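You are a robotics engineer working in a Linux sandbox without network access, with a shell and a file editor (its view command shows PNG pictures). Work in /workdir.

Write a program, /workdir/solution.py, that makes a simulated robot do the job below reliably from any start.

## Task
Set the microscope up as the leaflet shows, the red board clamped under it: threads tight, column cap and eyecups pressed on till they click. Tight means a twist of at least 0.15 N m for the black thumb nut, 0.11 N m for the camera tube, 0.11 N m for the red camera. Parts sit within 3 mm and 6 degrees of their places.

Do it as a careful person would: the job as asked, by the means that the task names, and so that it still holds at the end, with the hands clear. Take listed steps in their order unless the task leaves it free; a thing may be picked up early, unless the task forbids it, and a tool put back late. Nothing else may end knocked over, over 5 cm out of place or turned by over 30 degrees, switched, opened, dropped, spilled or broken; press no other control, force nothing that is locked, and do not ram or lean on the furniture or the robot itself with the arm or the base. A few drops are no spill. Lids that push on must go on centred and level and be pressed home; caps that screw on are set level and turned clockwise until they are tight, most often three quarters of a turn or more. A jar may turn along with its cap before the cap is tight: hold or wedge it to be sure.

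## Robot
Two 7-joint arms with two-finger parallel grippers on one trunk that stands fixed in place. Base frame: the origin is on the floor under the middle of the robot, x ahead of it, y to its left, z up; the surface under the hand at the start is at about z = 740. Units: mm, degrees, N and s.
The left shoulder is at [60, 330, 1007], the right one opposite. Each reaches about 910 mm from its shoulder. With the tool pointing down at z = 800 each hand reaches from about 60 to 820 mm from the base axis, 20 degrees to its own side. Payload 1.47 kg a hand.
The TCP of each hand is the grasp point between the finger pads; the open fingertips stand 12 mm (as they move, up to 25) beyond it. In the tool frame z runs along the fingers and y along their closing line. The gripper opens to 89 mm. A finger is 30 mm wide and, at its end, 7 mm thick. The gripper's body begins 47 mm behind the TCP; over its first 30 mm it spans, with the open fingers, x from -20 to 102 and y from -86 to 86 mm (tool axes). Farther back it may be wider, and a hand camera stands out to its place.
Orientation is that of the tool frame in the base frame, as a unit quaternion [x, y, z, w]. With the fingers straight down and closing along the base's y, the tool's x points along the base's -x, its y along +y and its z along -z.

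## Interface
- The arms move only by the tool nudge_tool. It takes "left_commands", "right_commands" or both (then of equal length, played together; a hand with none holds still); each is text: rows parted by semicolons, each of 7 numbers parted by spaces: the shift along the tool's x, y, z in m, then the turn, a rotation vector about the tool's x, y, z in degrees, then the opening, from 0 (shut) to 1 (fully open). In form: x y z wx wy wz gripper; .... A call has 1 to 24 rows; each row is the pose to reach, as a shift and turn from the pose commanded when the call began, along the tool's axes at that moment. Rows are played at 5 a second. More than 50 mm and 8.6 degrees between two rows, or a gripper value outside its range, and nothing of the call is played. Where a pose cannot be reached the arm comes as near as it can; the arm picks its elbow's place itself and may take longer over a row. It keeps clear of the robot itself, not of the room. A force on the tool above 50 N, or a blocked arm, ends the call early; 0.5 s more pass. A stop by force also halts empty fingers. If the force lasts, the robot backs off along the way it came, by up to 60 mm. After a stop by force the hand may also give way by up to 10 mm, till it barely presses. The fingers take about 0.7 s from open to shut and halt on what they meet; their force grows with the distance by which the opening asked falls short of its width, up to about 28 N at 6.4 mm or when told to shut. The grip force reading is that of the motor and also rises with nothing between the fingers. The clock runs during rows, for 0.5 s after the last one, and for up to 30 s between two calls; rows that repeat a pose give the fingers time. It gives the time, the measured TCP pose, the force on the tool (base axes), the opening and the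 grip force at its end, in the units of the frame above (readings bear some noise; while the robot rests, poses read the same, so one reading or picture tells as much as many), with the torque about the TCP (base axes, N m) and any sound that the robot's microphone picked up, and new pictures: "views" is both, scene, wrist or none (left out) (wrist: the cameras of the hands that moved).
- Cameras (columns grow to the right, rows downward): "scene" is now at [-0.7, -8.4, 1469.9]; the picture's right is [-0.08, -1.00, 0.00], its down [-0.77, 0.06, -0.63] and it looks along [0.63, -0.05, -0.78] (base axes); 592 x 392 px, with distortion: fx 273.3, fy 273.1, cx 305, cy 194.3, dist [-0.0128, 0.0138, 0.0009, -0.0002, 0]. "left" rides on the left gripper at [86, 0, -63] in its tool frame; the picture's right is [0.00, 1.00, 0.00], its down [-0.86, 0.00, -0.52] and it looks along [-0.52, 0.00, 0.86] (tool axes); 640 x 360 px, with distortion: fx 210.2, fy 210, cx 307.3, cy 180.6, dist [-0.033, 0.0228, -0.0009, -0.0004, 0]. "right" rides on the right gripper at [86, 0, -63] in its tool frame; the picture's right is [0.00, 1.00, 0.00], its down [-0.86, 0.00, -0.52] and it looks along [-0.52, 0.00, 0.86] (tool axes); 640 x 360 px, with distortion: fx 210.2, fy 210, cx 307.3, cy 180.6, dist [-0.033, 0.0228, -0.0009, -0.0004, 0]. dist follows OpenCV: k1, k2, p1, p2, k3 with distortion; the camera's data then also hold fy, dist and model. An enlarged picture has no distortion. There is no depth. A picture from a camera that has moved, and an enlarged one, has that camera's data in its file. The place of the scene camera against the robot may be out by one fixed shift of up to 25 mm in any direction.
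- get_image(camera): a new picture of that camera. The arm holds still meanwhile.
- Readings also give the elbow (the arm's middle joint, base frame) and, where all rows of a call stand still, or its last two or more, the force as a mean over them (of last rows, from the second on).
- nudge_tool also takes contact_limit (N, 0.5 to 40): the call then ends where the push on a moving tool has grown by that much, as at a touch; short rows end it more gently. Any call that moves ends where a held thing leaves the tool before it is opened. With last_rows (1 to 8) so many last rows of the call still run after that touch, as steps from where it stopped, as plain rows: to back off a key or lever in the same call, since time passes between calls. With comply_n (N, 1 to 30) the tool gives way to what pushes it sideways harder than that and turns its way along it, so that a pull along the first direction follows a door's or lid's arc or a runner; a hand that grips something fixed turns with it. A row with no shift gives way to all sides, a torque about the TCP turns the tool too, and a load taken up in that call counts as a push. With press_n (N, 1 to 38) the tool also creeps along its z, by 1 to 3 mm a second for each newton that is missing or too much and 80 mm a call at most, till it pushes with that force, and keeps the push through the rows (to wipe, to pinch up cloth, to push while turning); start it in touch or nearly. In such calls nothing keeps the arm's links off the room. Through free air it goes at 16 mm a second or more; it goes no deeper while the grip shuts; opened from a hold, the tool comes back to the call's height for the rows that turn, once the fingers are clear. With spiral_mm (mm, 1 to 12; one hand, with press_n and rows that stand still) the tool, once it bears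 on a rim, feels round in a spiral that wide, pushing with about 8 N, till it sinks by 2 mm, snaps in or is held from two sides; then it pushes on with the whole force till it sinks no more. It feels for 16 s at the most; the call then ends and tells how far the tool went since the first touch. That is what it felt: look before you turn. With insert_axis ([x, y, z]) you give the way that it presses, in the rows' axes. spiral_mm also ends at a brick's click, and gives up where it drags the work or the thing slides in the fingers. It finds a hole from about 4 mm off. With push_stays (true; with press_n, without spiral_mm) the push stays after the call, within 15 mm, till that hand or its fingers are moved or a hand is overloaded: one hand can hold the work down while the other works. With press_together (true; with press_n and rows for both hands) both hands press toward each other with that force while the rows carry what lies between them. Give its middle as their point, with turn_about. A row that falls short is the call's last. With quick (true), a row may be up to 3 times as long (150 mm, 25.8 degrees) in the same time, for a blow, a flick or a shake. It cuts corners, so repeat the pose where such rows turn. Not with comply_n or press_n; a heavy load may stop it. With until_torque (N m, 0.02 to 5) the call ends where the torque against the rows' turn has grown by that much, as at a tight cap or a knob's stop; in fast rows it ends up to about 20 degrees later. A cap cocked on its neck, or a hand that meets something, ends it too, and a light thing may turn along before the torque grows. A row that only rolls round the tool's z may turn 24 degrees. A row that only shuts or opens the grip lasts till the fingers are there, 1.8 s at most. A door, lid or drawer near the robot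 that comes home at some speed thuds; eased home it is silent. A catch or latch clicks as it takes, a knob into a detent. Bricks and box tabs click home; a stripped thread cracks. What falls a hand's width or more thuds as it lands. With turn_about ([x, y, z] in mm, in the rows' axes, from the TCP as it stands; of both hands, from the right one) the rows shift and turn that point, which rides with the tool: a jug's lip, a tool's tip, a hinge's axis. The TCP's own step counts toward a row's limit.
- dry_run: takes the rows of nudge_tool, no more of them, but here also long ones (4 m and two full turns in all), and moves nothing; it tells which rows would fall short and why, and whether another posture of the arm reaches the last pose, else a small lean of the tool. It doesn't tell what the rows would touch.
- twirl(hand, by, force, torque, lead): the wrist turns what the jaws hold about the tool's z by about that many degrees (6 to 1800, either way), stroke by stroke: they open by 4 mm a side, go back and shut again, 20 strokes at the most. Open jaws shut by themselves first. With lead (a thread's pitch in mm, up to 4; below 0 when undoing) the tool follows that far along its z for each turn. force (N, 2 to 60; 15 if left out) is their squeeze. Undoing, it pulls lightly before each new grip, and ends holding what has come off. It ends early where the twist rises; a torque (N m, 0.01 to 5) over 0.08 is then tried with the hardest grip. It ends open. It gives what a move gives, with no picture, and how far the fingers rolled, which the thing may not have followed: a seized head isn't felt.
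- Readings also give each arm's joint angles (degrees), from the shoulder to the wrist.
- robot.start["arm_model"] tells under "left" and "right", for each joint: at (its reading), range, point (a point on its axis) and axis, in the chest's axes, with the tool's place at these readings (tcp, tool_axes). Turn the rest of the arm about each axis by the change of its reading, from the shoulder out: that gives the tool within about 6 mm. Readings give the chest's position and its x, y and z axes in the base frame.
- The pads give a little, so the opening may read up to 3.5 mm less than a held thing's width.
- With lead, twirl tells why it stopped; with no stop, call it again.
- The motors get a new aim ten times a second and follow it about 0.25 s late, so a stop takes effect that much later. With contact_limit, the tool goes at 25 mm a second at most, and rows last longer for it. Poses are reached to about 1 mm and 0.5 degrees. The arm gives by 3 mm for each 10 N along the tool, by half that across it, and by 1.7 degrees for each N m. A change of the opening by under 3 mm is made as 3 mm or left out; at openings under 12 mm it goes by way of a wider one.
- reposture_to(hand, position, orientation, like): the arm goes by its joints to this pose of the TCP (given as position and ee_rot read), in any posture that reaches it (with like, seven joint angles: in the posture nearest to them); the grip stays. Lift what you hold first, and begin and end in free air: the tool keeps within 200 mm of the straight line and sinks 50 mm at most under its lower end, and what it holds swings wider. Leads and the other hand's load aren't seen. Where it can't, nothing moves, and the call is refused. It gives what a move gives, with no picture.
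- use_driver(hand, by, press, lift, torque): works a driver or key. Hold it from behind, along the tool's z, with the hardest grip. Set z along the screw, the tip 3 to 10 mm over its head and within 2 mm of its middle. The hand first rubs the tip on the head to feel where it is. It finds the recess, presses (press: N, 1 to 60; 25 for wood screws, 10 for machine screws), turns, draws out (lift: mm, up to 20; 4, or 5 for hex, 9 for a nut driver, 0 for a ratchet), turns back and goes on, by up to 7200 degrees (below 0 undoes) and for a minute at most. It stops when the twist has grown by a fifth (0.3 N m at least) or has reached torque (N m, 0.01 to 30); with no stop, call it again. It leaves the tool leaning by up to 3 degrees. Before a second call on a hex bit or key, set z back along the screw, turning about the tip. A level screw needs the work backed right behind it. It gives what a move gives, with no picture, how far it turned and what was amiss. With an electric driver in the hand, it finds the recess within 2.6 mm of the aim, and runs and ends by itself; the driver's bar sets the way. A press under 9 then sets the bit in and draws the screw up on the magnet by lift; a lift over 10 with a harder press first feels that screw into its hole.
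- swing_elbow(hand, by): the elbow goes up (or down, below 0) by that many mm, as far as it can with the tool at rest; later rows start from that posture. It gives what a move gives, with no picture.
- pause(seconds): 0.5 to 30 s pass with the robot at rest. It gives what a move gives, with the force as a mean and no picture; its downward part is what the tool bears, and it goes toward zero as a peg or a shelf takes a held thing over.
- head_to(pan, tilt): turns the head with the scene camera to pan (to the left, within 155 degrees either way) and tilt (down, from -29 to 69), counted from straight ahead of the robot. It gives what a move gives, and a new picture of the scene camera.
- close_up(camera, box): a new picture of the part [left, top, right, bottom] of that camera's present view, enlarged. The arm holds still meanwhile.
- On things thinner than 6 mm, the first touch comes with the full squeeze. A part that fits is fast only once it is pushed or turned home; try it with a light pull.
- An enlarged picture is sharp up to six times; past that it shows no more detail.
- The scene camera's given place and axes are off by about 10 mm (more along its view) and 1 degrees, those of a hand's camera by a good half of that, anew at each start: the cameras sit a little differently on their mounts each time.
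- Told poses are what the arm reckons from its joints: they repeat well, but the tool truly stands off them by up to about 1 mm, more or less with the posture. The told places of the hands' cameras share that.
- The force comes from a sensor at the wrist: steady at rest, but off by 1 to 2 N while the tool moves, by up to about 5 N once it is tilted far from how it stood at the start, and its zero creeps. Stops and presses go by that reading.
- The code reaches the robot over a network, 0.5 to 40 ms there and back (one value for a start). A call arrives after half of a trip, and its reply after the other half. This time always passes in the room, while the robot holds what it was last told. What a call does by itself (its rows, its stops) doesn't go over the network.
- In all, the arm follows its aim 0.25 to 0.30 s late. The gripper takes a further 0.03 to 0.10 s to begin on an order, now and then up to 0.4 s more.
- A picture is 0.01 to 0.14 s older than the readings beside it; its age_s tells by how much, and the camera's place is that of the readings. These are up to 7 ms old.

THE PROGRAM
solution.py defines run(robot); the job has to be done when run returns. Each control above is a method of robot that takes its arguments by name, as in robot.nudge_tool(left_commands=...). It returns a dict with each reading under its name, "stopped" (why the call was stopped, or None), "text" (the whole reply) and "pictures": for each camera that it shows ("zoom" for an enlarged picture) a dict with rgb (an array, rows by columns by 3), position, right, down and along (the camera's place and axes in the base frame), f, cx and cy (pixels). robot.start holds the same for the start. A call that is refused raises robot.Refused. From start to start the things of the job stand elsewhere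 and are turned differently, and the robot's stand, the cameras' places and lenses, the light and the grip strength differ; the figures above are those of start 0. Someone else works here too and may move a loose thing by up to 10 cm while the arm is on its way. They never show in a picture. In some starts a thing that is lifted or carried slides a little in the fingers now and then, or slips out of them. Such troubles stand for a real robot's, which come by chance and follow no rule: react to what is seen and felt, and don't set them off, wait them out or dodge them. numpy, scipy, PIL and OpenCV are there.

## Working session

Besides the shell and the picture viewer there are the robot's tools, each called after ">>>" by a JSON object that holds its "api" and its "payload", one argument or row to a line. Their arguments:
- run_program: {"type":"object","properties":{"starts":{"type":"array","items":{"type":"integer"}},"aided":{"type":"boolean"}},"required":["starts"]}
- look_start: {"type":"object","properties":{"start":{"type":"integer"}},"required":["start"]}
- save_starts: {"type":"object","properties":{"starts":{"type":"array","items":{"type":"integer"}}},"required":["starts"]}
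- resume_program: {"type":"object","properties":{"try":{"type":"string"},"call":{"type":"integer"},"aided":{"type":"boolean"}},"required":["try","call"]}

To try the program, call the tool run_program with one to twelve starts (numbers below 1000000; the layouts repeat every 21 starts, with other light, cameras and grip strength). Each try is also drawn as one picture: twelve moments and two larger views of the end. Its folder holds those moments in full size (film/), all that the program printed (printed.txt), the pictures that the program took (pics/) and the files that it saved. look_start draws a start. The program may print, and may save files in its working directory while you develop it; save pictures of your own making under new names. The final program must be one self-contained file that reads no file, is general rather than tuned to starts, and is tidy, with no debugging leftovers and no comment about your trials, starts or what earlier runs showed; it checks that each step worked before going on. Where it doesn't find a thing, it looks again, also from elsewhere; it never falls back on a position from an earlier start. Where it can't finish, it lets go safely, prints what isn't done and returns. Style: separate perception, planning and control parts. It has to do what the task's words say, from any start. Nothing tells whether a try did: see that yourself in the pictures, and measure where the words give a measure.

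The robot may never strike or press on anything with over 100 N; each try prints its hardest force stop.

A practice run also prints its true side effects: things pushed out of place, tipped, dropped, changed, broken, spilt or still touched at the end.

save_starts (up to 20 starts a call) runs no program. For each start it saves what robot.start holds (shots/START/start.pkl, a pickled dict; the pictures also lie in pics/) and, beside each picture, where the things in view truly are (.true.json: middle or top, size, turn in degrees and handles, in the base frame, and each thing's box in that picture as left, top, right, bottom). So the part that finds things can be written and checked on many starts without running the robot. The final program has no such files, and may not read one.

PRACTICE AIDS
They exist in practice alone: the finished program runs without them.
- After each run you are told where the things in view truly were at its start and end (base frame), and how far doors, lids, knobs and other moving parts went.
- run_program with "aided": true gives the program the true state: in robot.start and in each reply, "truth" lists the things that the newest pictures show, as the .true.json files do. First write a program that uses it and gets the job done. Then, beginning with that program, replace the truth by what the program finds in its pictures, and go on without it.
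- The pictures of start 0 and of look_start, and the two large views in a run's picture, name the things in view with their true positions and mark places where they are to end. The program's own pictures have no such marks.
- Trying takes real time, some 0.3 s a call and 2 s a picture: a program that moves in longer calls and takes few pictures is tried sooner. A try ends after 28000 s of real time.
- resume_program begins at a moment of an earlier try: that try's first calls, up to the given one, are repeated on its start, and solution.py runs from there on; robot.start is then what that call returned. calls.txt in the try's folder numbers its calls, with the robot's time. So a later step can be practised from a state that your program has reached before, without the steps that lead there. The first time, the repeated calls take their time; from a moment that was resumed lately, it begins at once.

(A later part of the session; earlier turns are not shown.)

```bash
cd /workdir; ls; ls src dev; wc -l src/*; cat src/10_geometry.py
```

```text
dev
pics
runs
shots
solution.py
src
start0
dev:
CF.pkl
J.pkl
M5.pkl
M6.pkl
MF.pkl
c1.py
c2.py
c3.py
c4.py
c5.py
d1.py
d2.py
det
e1.py
e2.py
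e3.py
e4.py
e5.py
e6.py
f1.py
g1.py
lib.py
m1.py
m2.py
m3.py
m4.py
m5.py
m6.py
mfit.py
mk.sh
mont.py
o1.py
par.json
pm.py
show.py
sv.py
sv2.py
tr.py
xcore.py

src:
10_geometry.py
20_parts.py
30_views.py
40_search.py
  279 src/10_geometry.py
  155 src/20_parts.py
  179 src/30_views.py
  325 src/40_search.py
  938 total
from dataclasses import dataclass, field, replace
from functools import cached_property, lru_cache
from itertools import product

import cv2
import numpy as np
from scipy.spatial import ConvexHull, cKDTree
from scipy.spatial.transform import Rotation

# =====================================================================================
# Geometry
# =====================================================================================

X, Y, Z = np.eye(3)


def unit(v):
    v = np.asarray(v, float)
    return v / np.maximum(np.linalg.norm(v, axis=-1, keepdims=True), 1e-9)


def pose(position=(0, 0, 0), rotation=None):
    matrix = np.eye(4)
    matrix[:3, 3] = position
    if rotation is not None:
        matrix[:3, :3] = rotation
    return matrix


def shift(x=0.0, y=0.0, z=0.0):
    return pose((x, y, z))


def turn(axis, degrees):
    return pose(rotation=Rotation.from_rotvec(unit(axis) * degrees, degrees=True).as_matrix())


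def inverse(frame):
    return pose(-frame[:3, :3].T @ frame[:3, 3], frame[:3, :3].T)


def carry(frame, points):
    """The points, given in the frame, in the axes that the frame is given in."""
    return np.asarray(points, float) @ frame[:3, :3].T + frame[:3, 3]


def twist_of(frame):
    """Shift (mm) and rotation vector (degrees) of a frame."""
    return np.r_[frame[:3, 3], Rotation.from_matrix(frame[:3, :3]).as_rotvec(degrees=True)]


def frame_of(twist):
    return pose(twist[:3], Rotation.from_rotvec(twist[3:], degrees=True).as_matrix())


def gap(first, second):
    """Distance and angle between two frames."""
    twist = twist_of(inverse(first) @ second)
    return np.linalg.norm(twist[:3]), np.linalg.norm(twist[3:])


def angle_between(a, b):
    return np.degrees(np.arccos(np.clip(unit(a) @ unit(b), -1, 1)))


def heading(vector):
    return np.degrees(np.arctan2(vector[1], vector[0]))


def moved(frame, offset):
    """The frame shifted along the base's axes."""
    return pose(offset) @ frame


def blend(first, second, share):
    return first @ frame_of(twist_of(inverse(first) @ second) * share)


def aligned(frame, direction):
    """The frame turned the shortest way so that its z points along the direction."""
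    axis = np.cross(frame[:3, 2], direction) + 1e-6 * frame[:3, 1]
    swing = turn(axis, angle_between(frame[:3, 2], direction))
    return pose(frame[:3, 3], swing[:3, :3] @ frame[:3, :3])


@dataclass
class Solid:
    """A prism along its z whose section is a rectangle with round corners."""
    paint: str
    half: tuple
    low: float
    high: float
    corner: float = 0.0
    fillet: float = 0.0
    bore: float = 0.0
    flare: float = 0.0
    frame: np.ndarray = field(default_factory=pose)
    round_bore: bool = False
    crisp: bool = True

    def outline(self, half, corner, spacing):
        """Points and outward normals all round a section."""
        points, normals = [], []
        for quarter in range(4):
            out, side = turn(Z, 90 * quarter)[:3, :2].T
            reach, width = half[quarter % 2], half[1 - quarter % 2] - corner
            count = int(round(2 * width / spacing))
            for along in (np.arange(count) + 0.5) / max(count, 1) * 2 - 1:
                points.append(out * reach + side * width * along)
                normals.append(out)
            count = int(round(corner * np.pi / 2 / spacing))
            for angle in (np.arange(count) + 0.5) / max(count, 1) * np.pi / 2:
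                normals.append(out * np.cos(angle) + side * np.sin(angle))
                points.append(out * (reach - corner) + side * width + corner * normals[-1])
        return np.reshape(points, (-1, 3)), np.reshape(normals, (-1, 3))

    def edges(self, spacing):
        """Rows of point, normals of the two faces that meet there, and radius of the edge."""
        rows = []
        for level, up, grown in ((self.low, -1, 0.0), (self.high, 1, self.flare)):
            half = np.add(self.half, grown)
            for point, out in zip(*self.outline(half, max(self.corner + grown, 0), spacing)):
                inset = point + Z * level - self.fillet * (out + up * Z)
                rows.append([*inset, *out, *(up * Z), self.fillet])
            if self.bore:
                bore = self.bore + grown
                for point, out in zip(*self.outline((bore, bore), bore * self.round_bore, spacing)):
                    rows.append([*(point + Z * level), *-out, *(up * Z), 0.0])
        count = int(round((self.high - self.low - 2 * self.fillet) / spacing))
        for sx, sy, step in product((1, -1), (1, -1), range(count)):
            share = (step + 0.5) / count
            level = self.low + self.fillet + share * (self.high - self.low - 2 * self.fillet)
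            x, y = np.subtract(self.half, self.corner) * (sx, sy)
            rows.append([x, y, level, *(sx * X), *(sy * Y), self.corner + self.flare * share])
        return self.placed(np.reshape(rows, (-1, 10)), 2)

    def skin(self, spacing):
        """Rows of point and outward normal, spread evenly over the surface."""
        rows = []
        count = int(round((self.high - self.low) / spacing))
        for share in (np.arange(count) + 0.5) / max(count, 1):
            level, grown = Z * (self.low + share * (self.high - self.low)), self.flare * share
            points, out = self.outline(np.add(self.half, grown), max(self.corner + grown, 0), spacing)
            rows.append(np.c_[points + level, out])
            if self.bore:
                bore = self.bore + grown
                points, out = self.outline((bore, bore), bore * self.round_bore, spacing)
                rows.append(np.c_[points + level, -out])
        for level, up, grown in ((self.low, -1, 0.0), (self.high, 1, self.flare)):
            counts = [max(1, int(round(2 * (h + grown) / spacing))) for h in self.half]
            axes = [((np.arange(n) + 0.5) / n * 2 - 1) * (h + grown) for n, h in zip(counts, self.half)]
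            rows.append([[x, y, level, 0, 0, up] for x, y in product(*axes)])
        return self.placed(np.vstack(rows), 1)

    def corners(self):
        """Points whose convex hull is that of the solid."""
        ways = unit([(np.cos(angle), np.sin(angle), 0) for angle in np.radians(np.arange(7.5, 360, 15))])
        middles = np.sign(ways) * (*np.subtract(self.half, self.corner), 0)
        if not self.corner:
            ways = np.sign(ways)
        rims = [middles + ways * (self.corner + grown) + Z * level
                for level, grown in ((self.low, 0), (self.high, self.flare))]
        return carry(self.frame, np.unique(np.vstack(rims), axis=0))

    def placed(self, rows, directions):
        rows[:, :3] = carry(self.frame, rows[:, :3])
        for k in range(3, 3 + 3 * directions, 3):
            rows[:, k:k + 3] = rows[:, k:k + 3] @ self.frame[:3, :3].T
        return rows


def block(paint, length, width, low, high, x=0.0, y=0.0, frame=None, **more):
    frame = shift(x, y) if frame is None else frame
    return Solid(paint, (length / 2, width / 2), low, high, frame=frame, **more)


def drum(paint, diameter, low, high, **more):
    return block(paint, diameter, diameter, low, high, corner=diameter / 2, round_bore=True, **more)


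class Shape:
    """A union of solids, with its distance field, its edges and its surface."""

    def __init__(self, solids, spacing=3.0):
        self.solids, self.spacing = solids, spacing
        into = np.array([inverse(s.frame @ shift(z=(s.low + s.high) / 2)) for s in solids], np.float32)
        self.axes, self.origins = into[:, :3, :3].transpose(1, 0, 2), into[:, :3, 3].T
        self.sizes = np.array([(*s.half, (s.high - s.low) / 2, s.corner, s.fillet, s.bore, s.flare, s.round_bore)
                               for s in solids], np.float32).T

    def distance(self, points):
        """Signed distance of each point from the surface."""
        points = np.asarray(points, np.float32)
        x, y, z = (points @ self.axes[k].T + self.origins[k] for k in range(3))
        half_x, half_y, half_z, corner, fillet, bore, flare, round_bore = self.sizes
        grown = flare * np.clip(z / (2 * half_z) + 0.5, 0, 1)
        x, y = np.abs(x), np.abs(y)
        wall = self.beyond(x - half_x + corner, y - half_y + corner) - corner - grown
        outer = self.beyond(wall + fillet, np.abs(z) - half_z + fillet) - fillet
        hole = bore + grown - np.where(round_bore, np.sqrt(x * x + y * y), np.maximum(x, y))
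        return np.where(bore > 0, np.maximum(outer, hole), outer).min(axis=-1)

    @staticmethod
    def beyond(a, b):
        return np.sqrt(np.maximum(a, 0) ** 2 + np.maximum(b, 0) ** 2) + np.minimum(np.maximum(a, b), 0)

    @cached_property
    def edges(self):
        return np.vstack([s.edges(self.spacing) for s in self.solids if s.crisp])

    @cached_property
    def edge_paints(self):
        return np.concatenate([np.full(len(s.edges(self.spacing)), s.paint) for s in self.solids if s.crisp])

    @cached_property
    def skin(self):
        """Points, normals and paints of the outer surface."""
        rows = [s.skin(self.spacing) for s in self.solids]
        paints = np.repeat([s.paint for s in self.solids], [len(r) for r in rows])
        points, normals = np.hsplit(np.vstack(rows), 2)
        outer = (self.distance(points + 0.4 * normals) > 0.2) & (self.distance(points) < 1.0)
        return points[outer], normals[outer], paints[outer]

    @cached_property
    def centre(self):
        return (self.skin[0].min(axis=0) + self.skin[0].max(axis=0)) / 2

    @cached_property
    def radius(self):
        return np.linalg.norm(self.skin[0] - self.centre, axis=1).max() + self.spacing / 2

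    @cached_property
    def hull(self):
        points = np.vstack([solid.corners() for solid in self.solids])
        return points[ConvexHull(points).vertices]

    def stable_ups(self):
        """The directions, in its own frame, that point up when it lies on a face of its hull."""
        grid = np.random.default_rng(0).uniform(self.hull.min(axis=0), self.hull.max(axis=0), (20000, 3))
        middle = grid[self.distance(grid) < 0].mean(axis=0)
        hull = ConvexHull(self.hull, qhull_options='QJ')
        for corners, out in zip(self.hull[hull.simplices], hull.equations[:, :3]):
            spans = np.cross(corners - middle, np.roll(corners, 1, axis=0) - middle) @ out
            if spans.min() * spans.max() >= 0 and abs(spans.sum()) > 20:
                yield -out

    def hides(self, points, eye):
        """Which of the points the shape hides from the eye, all in its own frame."""
        rays = unit(eye - points)
        nearest = np.einsum('ij,ij->i', self.centre - points, rays)
        miss = np.linalg.norm(points + rays * nearest[:, None] - self.centre, axis=1)
        end = np.minimum(nearest + self.radius, np.linalg.norm(eye - points, axis=1))
        way = np.maximum(nearest - self.radius, 0.5)
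        hidden = np.zeros(len(points), bool)
        going = np.flatnonzero((miss < self.radius) & (way < end))
        while len(going):
            room = self.distance(points[going] + rays[going] * way[going, None])
            hidden[going] = room < 0
            way[going] += np.maximum(room, 0.8 + 0.06 * way[going].clip(max=30))
            going = going[(room >= 0) & (way[going] < end[going])]
        return hidden


@dataclass(eq=False)
class Body:
    """A shape at a place."""
    shape: Shape
    frame: np.ndarray

    @property
    def centre(self):
        return carry(self.frame, self.shape.centre)

    def distance(self, points):
        return self.shape.distance(carry(inverse(self.frame), points))

    def hides(self, points, eye):
        into = inverse(self.frame)
        return self.shape.hides(carry(into, points), carry(into, eye))
```

```bash
cd /workdir; cat src/20_parts.py
```

```text
# =====================================================================================
# The things: shapes in mm, each with its origin under its axis and x toward the column
# =====================================================================================

TABLE = 740.0
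SIDES = (1, -1)
CORNERS = list(product(SIDES, SIDES))

DECK, COLUMN_X, COLUMN_TOP, SOCKET_Y, STUD_Y = 20.0, 97.0, 216.0, 96.0, 44.0
PORT = shift(17.4, 0, 62)
MOUTHS = [shift(-46.7, 31 * side, 81.7) @ turn(Y, -30) for side in SIDES]

BASE = Shape([
    block('pale', 190, 240, 3.5, DECK, x=35, corner=16),
    block('pale', 48, 48, DECK, 27, x=COLUMN_X),
    block('pale', 42, 42, 27, 30, x=COLUMN_X),
    block('metal', 26, 26, 30, COLUMN_TOP, x=COLUMN_X, fillet=1),
    *(solid for a, b in CORNERS for solid in (
        block('dark', 3, 16, DECK, 24.7, x=29 * a, y=56.5 * b),
        block('dark', 16, 3, DECK, 24.7, x=18.5 * a, y=67 * b),
        block('dark', 3.4, 25, DECK, 35.7, x=14.7 * b, y=SOCKET_Y * a),
        block('dark', 25, 3.4, DECK, 35.7, y=SOCKET_Y * a + 14.7 * b)))], spacing=4)
HOLDER = Shape([
    block('blue', 52, 128, 0, 12, fillet=0.5),
    *(drum('metal', 6, 12, 34, y=STUD_Y * a, fillet=1) for a in SIDES),
    *(block('blue', 2, 9, 12, 18.6, x=9.5 * a, y=56 * b) for a, b in CORNERS)])
BOARD = Shape([
    block('red', 34, 62, 0, 1.8, corner=3),
    block('dark', 14, 14, 1.8, 3.2, y=13),
    block('metal', 22, 22, 1.8, 4, y=-9, corner=1.5)], spacing=2)
CLAMP = Shape([
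    block('metal', 16, 34, 0, 8, fillet=0.8, bore=4, round_bore=True),
    drum('dark', 8, 1, 7, crisp=False)], spacing=2)
NUT = Shape([drum('dark', 17, 0, 3.8, bore=3.2), drum('dark', 24, 3.8, 13, bore=3.2, fillet=0.8)], spacing=2)
SLEEVE = Shape([block('dark', 38, 38, 0, 110, bore=15.6, fillet=0.4)])
ARM = Shape([
    block('pale', 52, 52, 0, 60, bore=15.2, fillet=0.6),
    block('pale', 38, 40.5, 9, 31, x=-45, fillet=0.6),
    drum('dark', 74, 12.4, 31, x=-COLUMN_X, bore=27.4, fillet=0.6),
    *(drum('dark', 34, 26.7, 40.6, frame=shift(-41, 0, 16.4) @ turn(X, 90 * a), fillet=1.2) for a in SIDES),
    *(block('pale', 11, 3.8, 31, 39, x=-54.6, y=9.2 * a) for a in SIDES)])
CAP = Shape([block('dark', 34, 34, 0, 14), block('dark', 34, 34, 14, 16, flare=-2)], spacing=2)
ZOOM = Shape([
    drum('dark', 47.5, 0, 9.4, fillet=0.8),
    drum('pale', 54, 9.4, 49, fillet=3),
    drum('pale', 65.5, 49, 54, fillet=0.8),
    drum('dark', 56.4, 54, 86),
    block('pale', 46, 46, 86, 107.5, bore=18.8, fillet=0.3),
    block('red', 16, 9.4, 49, 53, x=38, fillet=0.5)])
HEAD = Shape([
    block('pale', 34, 34, 0, 19, fillet=1),
    block('pale', 61, 54, 19, 58, x=9, corner=6, fillet=6),
    block('pale', 31, 98, 22, 37, x=-27.3, corner=7, fillet=7),
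    drum('dark', 30, -4, 0, frame=PORT),
    drum('metal', 20, 0, 7, frame=PORT, fillet=1.2),
    *(drum('dark', 30, -24.4, 0, frame=mouth, bore=12.5) for mouth in MOUTHS),
    *(drum('pale', 34.4, -44.4, -24.4, frame=mouth, fillet=1) for mouth in MOUTHS)])
EYEPIECE = Shape([
    drum('metal', 23, 0, 20, fillet=1.2),
    drum('dark', 30, 20, 24.4),
    drum('pale', 30, 24.4, 26.4),
    drum('dark', 30, 26.4, 42, fillet=0.5),
    drum('dark', 24, 42, 47.8, fillet=1.4),
    drum('glass', 17, 47.8, 48)], spacing=2)
EYECUP = Shape([drum('dark', 31, 0, 14, flare=2.5, bore=13)], spacing=2)
TUBE = Shape([drum('dark', 29, 0, 35, fillet=0.6), drum('metal', 20, 35, 41.5, fillet=1.2)], spacing=2)
CAMERA = Shape([drum('metal', 30, 0, 7.3), block('red', 46, 46, 7.3, 43, corner=3, fillet=3)])
LAMP = Shape([
    block('metal', 24, 24, 0, 38, corner=0.5),
    drum('dark', 6.6, 38, 75),
    drum('dark', 6.6, 0, 20, frame=shift(z=75) @ turn(Y, 45), crisp=False),
    drum('dark', 18, -10, 10, frame=shift(25, 0, 80) @ turn(Y, 124), fillet=2)], spacing=2)

TRAY = Shape([block('grey', 137, 290, 0, 6), *(drum('grey', 5, 6, 15, x=-34, y=y) for y in (63, 119))], spacing=4)
NEST = Shape([
    block('grey', 128, 108, 0, 6),
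    block('dark', 36, 36, 6, 6.5, x=22, crisp=False),
    *(block('grey', 8.7, 35, 6, 23, frame=shift(22) @ turn(Z, side) @ shift(22)) for side in range(0, 360, 90))],
    spacing=4)
REST = Shape([block('grey', 190, 95, 0, 6), block('grey', 30, 77, 6, 19, x=-46)], spacing=4)
LEAFLET = Shape([block('print', 3, 414, 0, 315, frame=turn(Y, 19))], spacing=6)


@dataclass(eq=False)
class Kind:
    name: str
    shape: Shape
    symmetry: int = 1
    loose: bool = True
    perches: tuple = (3,)
    tilts: tuple = (0,)

    ROUND = 24

    @property
    def turns(self):
        """The turns about z that leave it looking the same."""
        return [turn(Z, 360 * k / self.symmetry) for k in range(self.symmetry)]

    @cached_property
    def rests(self):
        """Its stable attitudes on a level top, upright first, as frames under its centre."""
        ups = [Z]
        for up in self.shape.stable_ups() if self.loose else ():
            if min(angle_between(carry(spin, up), other) for spin in self.turns for other in ups) > 20:
                ups.append(up)
        tipped = [inverse(aligned(pose(), up)) for up in ups]
        lowest = [carry(tip, self.shape.hull)[:, 2].min() if self.loose else 0.0 for tip in tipped]
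        middle = self.shape.skin[0].mean(axis=0)
        return [shift(*-carry(tip, middle)[:2], -low) @ tip for tip, low in zip(tipped, lowest)]

    def oddness(self, frame):
        """By how many degrees its tilt differs from the ways in which it mostly lies."""
        return np.abs(np.subtract(self.tilts, angle_between(frame[:3, 2], Z))).min()

    def apart(self, first, second):
        """Distance and angle between two of its places, whichever way it is turned."""
        distance = np.linalg.norm(carry(first, self.shape.centre) - carry(second, self.shape.centre))
        if self.symmetry == self.ROUND:
            return distance, angle_between(first[:3, 2], second[:3, 2])
        return distance, min(gap(first @ spin, second)[1] for spin in self.turns)


class Thing(Body):
    def __init__(self, kind, frame):
        super().__init__(kind.shape, frame)
        self.kind = kind


KINDS = {kind.name: kind for kind in [
    Kind('base', BASE, loose=False), Kind('leaflet', LEAFLET, loose=False), Kind('tray', TRAY, loose=False),
    Kind('nest', NEST, loose=False), Kind('rest', REST, loose=False),
    Kind('holder', HOLDER, 2), Kind('board', BOARD, perches=(2, 13)), Kind('clamp', CLAMP, 2, perches=(2, 13)),
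    Kind('nut', NUT, Kind.ROUND),
    Kind('sleeve', SLEEVE, 4), Kind('arm', ARM), Kind('cap', CAP, 4), Kind('zoom', ZOOM), Kind('head', HEAD, tilts=(0, 34)),
    Kind('eyepiece', EYEPIECE, Kind.ROUND), Kind('eyecup', EYECUP, Kind.ROUND), Kind('tube', TUBE, Kind.ROUND, tilts=(0, 90)),
    Kind('camera', CAMERA, 4), Kind('lamp', LAMP)]}

HAND_CAMERA = shift(86.17, 0, -62.26) @ turn(Y, -31.13) @ turn(Z, 90)
WIDEST = 88.8


def fingertip(width):
    """How far the fingertips stand beyond the TCP at this opening."""
    return np.sqrt(55 ** 2 - (width / 2 - 8.93) ** 2) - 29.74


def finger_solids(width):
    solids = []
    for side in SIDES:
        pad = shift(0, side * width / 2, fingertip(width)) @ turn(X, -90 * side)
        solids += [block('dark', 29.3, 38, 0, 1.95, frame=pad @ shift(y=20.1 * side), corner=3),
                   block('dark', 32, 40, 1.95, 6.9, frame=pad @ shift(y=20 * side), corner=3.9),
                   block('dark', 17.9, 36, 6.9, 11.7, frame=pad @ shift(y=25.4 * side), corner=4)]
    return solids
```

```bash
cd /workdir; cat src/30_views.py
```

```text
# =====================================================================================
# Perception: pictures, and the fit of a shape's edges to them
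# =====================================================================================

class View:
    """An enlarged picture. The camera's mount, shared by its views, corrects the told camera place."""

    def __init__(self, picture, mount, cover=()):
        self.rgb, self.mount, self.cover = picture['rgb'], mount, list(cover)
        self.focal, self.middle = picture['f'], np.array([picture['cx'], picture['cy']])
        axes = np.array([picture['right'], picture['down'], picture['along']], float).T
        self.told = pose(picture['position'], Rotation.from_matrix(axes).as_matrix())
        self.size = np.array(self.rgb.shape[1::-1])

    @property
    def frame(self):
        return self.told @ self.mount

    @property
    def eye(self):
        return self.frame[:3, 3]

    def project(self, points):
        local = carry(inverse(self.frame), points)
        return self.middle + self.focal * local[..., :2] / np.maximum(local[..., 2:], 1.0)

    def rays(self, pixels):
        local = np.c_[(pixels - self.middle) / self.focal, np.ones(len(pixels))]
        return local @ self.frame[:3, :3].T

    def holds(self, pixels, border=2):
        return np.all((pixels >= border) & (pixels <= self.size - 1 - border), axis=-1)

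    def pixel_size(self, point):
        return carry(inverse(self.frame), point)[..., 2] / self.focal

    @cached_property
    def slopes(self):
        tone = cv2.GaussianBlur(np.sqrt(self.rgb.astype(np.float32) + 6), (0, 0), 0.9)
        red, green, blue = cv2.split(tone)
        tone = cv2.merge([(red + green + blue) / 3, 0.8 * (red - blue), 0.8 * (red - green)])
        return [cv2.Sobel(tone, cv2.CV_32F, dx, 1 - dx, scale=1 / 8) for dx in (1, 0)]

    def steps_across(self, pixels, normals, reach):
        """Offset and strength of the colour step at each pixel along each normal, and the rise in brightness."""
        offsets = np.arange(-reach - 1, reach + 2, dtype=np.float32)
        tangents = normals[:, ::-1] * (-1, 1)
        slopes = [0, 0]
        for side, axis in product((-1.5, 0, 1.5), (0, 1)):
            at = ((pixels + side * tangents)[:, None] + offsets[:, None] * normals[:, None]).astype(np.float32)
            slopes[axis] += cv2.remap(self.slopes[axis], at, None, cv2.INTER_LINEAR) / 3
        rise, along = (slopes[0] * d[:, :1, None] + slopes[1] * d[:, 1:, None] for d in (normals, tangents))
        across, along = np.linalg.norm(rise, axis=2), np.linalg.norm(along, axis=2)
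        before, here, after = across[:, :-2], across[:, 1:-1], across[:, 2:]
        strength = np.where((here >= before) & (here > after), here - 1.5 * along[:, 1:-1], 0).clip(min=0)
        exact = offsets[1:-1] + 0.5 * (before - after) / np.minimum(before - 2 * here + after, -1e-6)
        return exact, strength, rise[:, 1:-1, 0]


def visible_edges(body, view, others=()):
    """Indices, places, tangents and outward normals of the edge points in view, and which are contours."""
    rows = body.shape.edges
    point, first, second, radius = rows[:, :3], rows[:, 3:6], rows[:, 6:9], rows[:, 9]
    sight = unit(carry(inverse(body.frame), view.eye) - point)
    facing = np.array([np.sum(first * sight, axis=1), np.sum(second * sight, axis=1)])
    contour = facing[0] * facing[1] < 0
    crease = (facing.min(axis=0) > 0.15) & (radius < 1.6)
    mix = np.where(contour, np.abs(facing[::-1]), 1.0)
    out = unit(first * mix[0][:, None] + second * mix[1][:, None])
    tangent = np.cross(first, second)
    local = point + radius[:, None] * out
    keep = np.flatnonzero((contour | crease) & (np.abs(np.sum(tangent * sight, axis=1)) < 0.93))
    keep = keep[view.holds(view.project(carry(body.frame, local[keep])), 4)]
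    clear = local + 0.5 * out
    keep = keep[body.shape.distance(clear[keep]) > 0.02]
    for other in (body, *others, *view.cover):
        keep = keep[~other.hides(carry(body.frame, clear[keep]), view.eye)]
    return keep, local[keep], tangent[keep], out[keep], contour[keep]


class EdgeMatch:
    """The colour steps of one view that lie near a body's visible edges."""

    FAINT, CLEAR = 0.035, 0.25

    def __init__(self, body, view, reach, others=()):
        self.body, self.view = body, view
        self.index, self.local, tangents, outward, self.contour = visible_edges(body, view, others)
        self.scale = view.pixel_size(body.centre)
        if not len(self.local):
            return
        self.pixels, along, out = (view.project(carry(body.frame, self.local + 0.2 * way))
                                   for way in (0, tangents, outward))
        self.normals = unit(along - self.pixels)[:, ::-1] * (1, -1)
        self.normals[np.sum(self.normals * (out - self.pixels), axis=1) < 0] *= -1
        offsets, strength, rise = view.steps_across(self.pixels, self.normals, int(np.clip(reach / self.scale, 3, 60)))
        dark = (body.shape.edge_paints[self.index] == 'dark')[:, None]
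        strength[dark & np.where(self.contour[:, None], rise < -0.15, np.abs(rise) > 0.6)] = 0
        best = np.argsort(-strength, axis=1)[:, :5]
        self.offsets, strength = (np.take_along_axis(a, best, 1) for a in (offsets, strength))
        self.trust = np.clip((strength - self.FAINT) / (self.CLEAR - self.FAINT), 0, 1) ** 0.5

    def misfit(self, tolerance):
        """Offset (pixels) of the likeliest step from each edge point as it now projects, and its weight."""
        went = np.einsum('ij,ij->i', self.view.project(carry(self.body.frame, self.local)) - self.pixels, self.normals)
        offsets = self.offsets - went[:, None]
        weights = self.trust * np.exp(-0.5 * (offsets / max(tolerance / self.scale, 0.7)) ** 2)
        best = weights.argmax(axis=1)[:, None]
        return np.take_along_axis(offsets, best, 1)[:, 0], np.take_along_axis(weights, best, 1)[:, 0]

    def leverage(self, frame):
        """Pixels that each edge point moves for a unit twist of the body about the frame."""
        camera = self.view.frame
        points = carry(self.body.frame, self.local)
        seen = carry(inverse(camera), points)
        lean = -np.einsum('ij,ij->i', self.normals, seen[:, :2]) / seen[:, 2]
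        pull = np.c_[self.normals, lean] * self.view.focal / seen[:, 2:] @ camera[:3, :3].T @ frame[:3, :3]
        return np.c_[pull, np.radians(np.cross(carry(inverse(frame), points), pull))]


COARSE_TO_FINE = ((6.0, 2.5), (3.0, 1.2), (1.6, 0.6), (1.0, 0.3))


class Unknown:
    """A frame that a fit may change: it is expected to stay within a spread (mm, degrees) about a pivot."""

    def __init__(self, spread, pivot):
        self.weight, self.pivot, self.went = 1 / np.square(spread), pivot, np.zeros(6)


class FreeBody(Unknown):
    def __init__(self, bodies, spread, pivot=None):
        super().__init__(spread, pose(bodies[0].centre) if pivot is None else pivot)
        self.bodies = bodies

    def leverage(self, match):
        return match.leverage(self.pivot) * (match.body in self.bodies)

    def move(self, twist):
        for body in self.bodies:
            body.frame = self.pivot @ frame_of(twist) @ inverse(self.pivot) @ body.frame
        self.pivot = moved(self.pivot, self.pivot[:3, :3] @ twist[:3])


class FreeMount(Unknown):
    def __init__(self, mount):
        super().__init__((5, 5, 5, 0.4, 0.4, 0.4), mount)
        self.went = twist_of(mount)

    def leverage(self, match):
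        return -match.leverage(match.view.frame) * (match.view.mount is self.pivot)

    def move(self, twist):
        self.pivot[:] = self.pivot @ frame_of(twist)


def fit_edges(sightings, unknowns, others=(), stages=COARSE_TO_FINE):
    """Changes the unknowns till the edges of each (body, view) lie on colour steps; gives the share that do."""
    weight = np.concatenate([unknown.weight for unknown in unknowns])
    shown = list({body: None for body, _ in sightings}) + list(others)
    support = []
    for reach, tolerance in stages:
        matches = [EdgeMatch(body, view, reach, [other for other in shown if other is not body])
                   for body, view in sightings]
        for _ in range(3):
            normal, support = np.diag(weight), []
            pull = -weight * np.concatenate([unknown.went for unknown in unknowns])
            for match in (match for match in matches if len(match.local)):
                offsets, trust = match.misfit(tolerance)
                leverage = np.hstack([unknown.leverage(match) for unknown in unknowns])
                weighted = leverage.T * trust / (4 * max(tolerance / match.scale, 1) ** 2)
                normal, pull = normal + weighted @ leverage, pull + weighted @ offsets
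                support += list(trust)
            for unknown, twist in zip(unknowns, np.linalg.solve(normal, pull).reshape(-1, 6)):
                unknown.move(twist)
                unknown.went += twist
    return np.sum(support) / max(len(support), 20)
```

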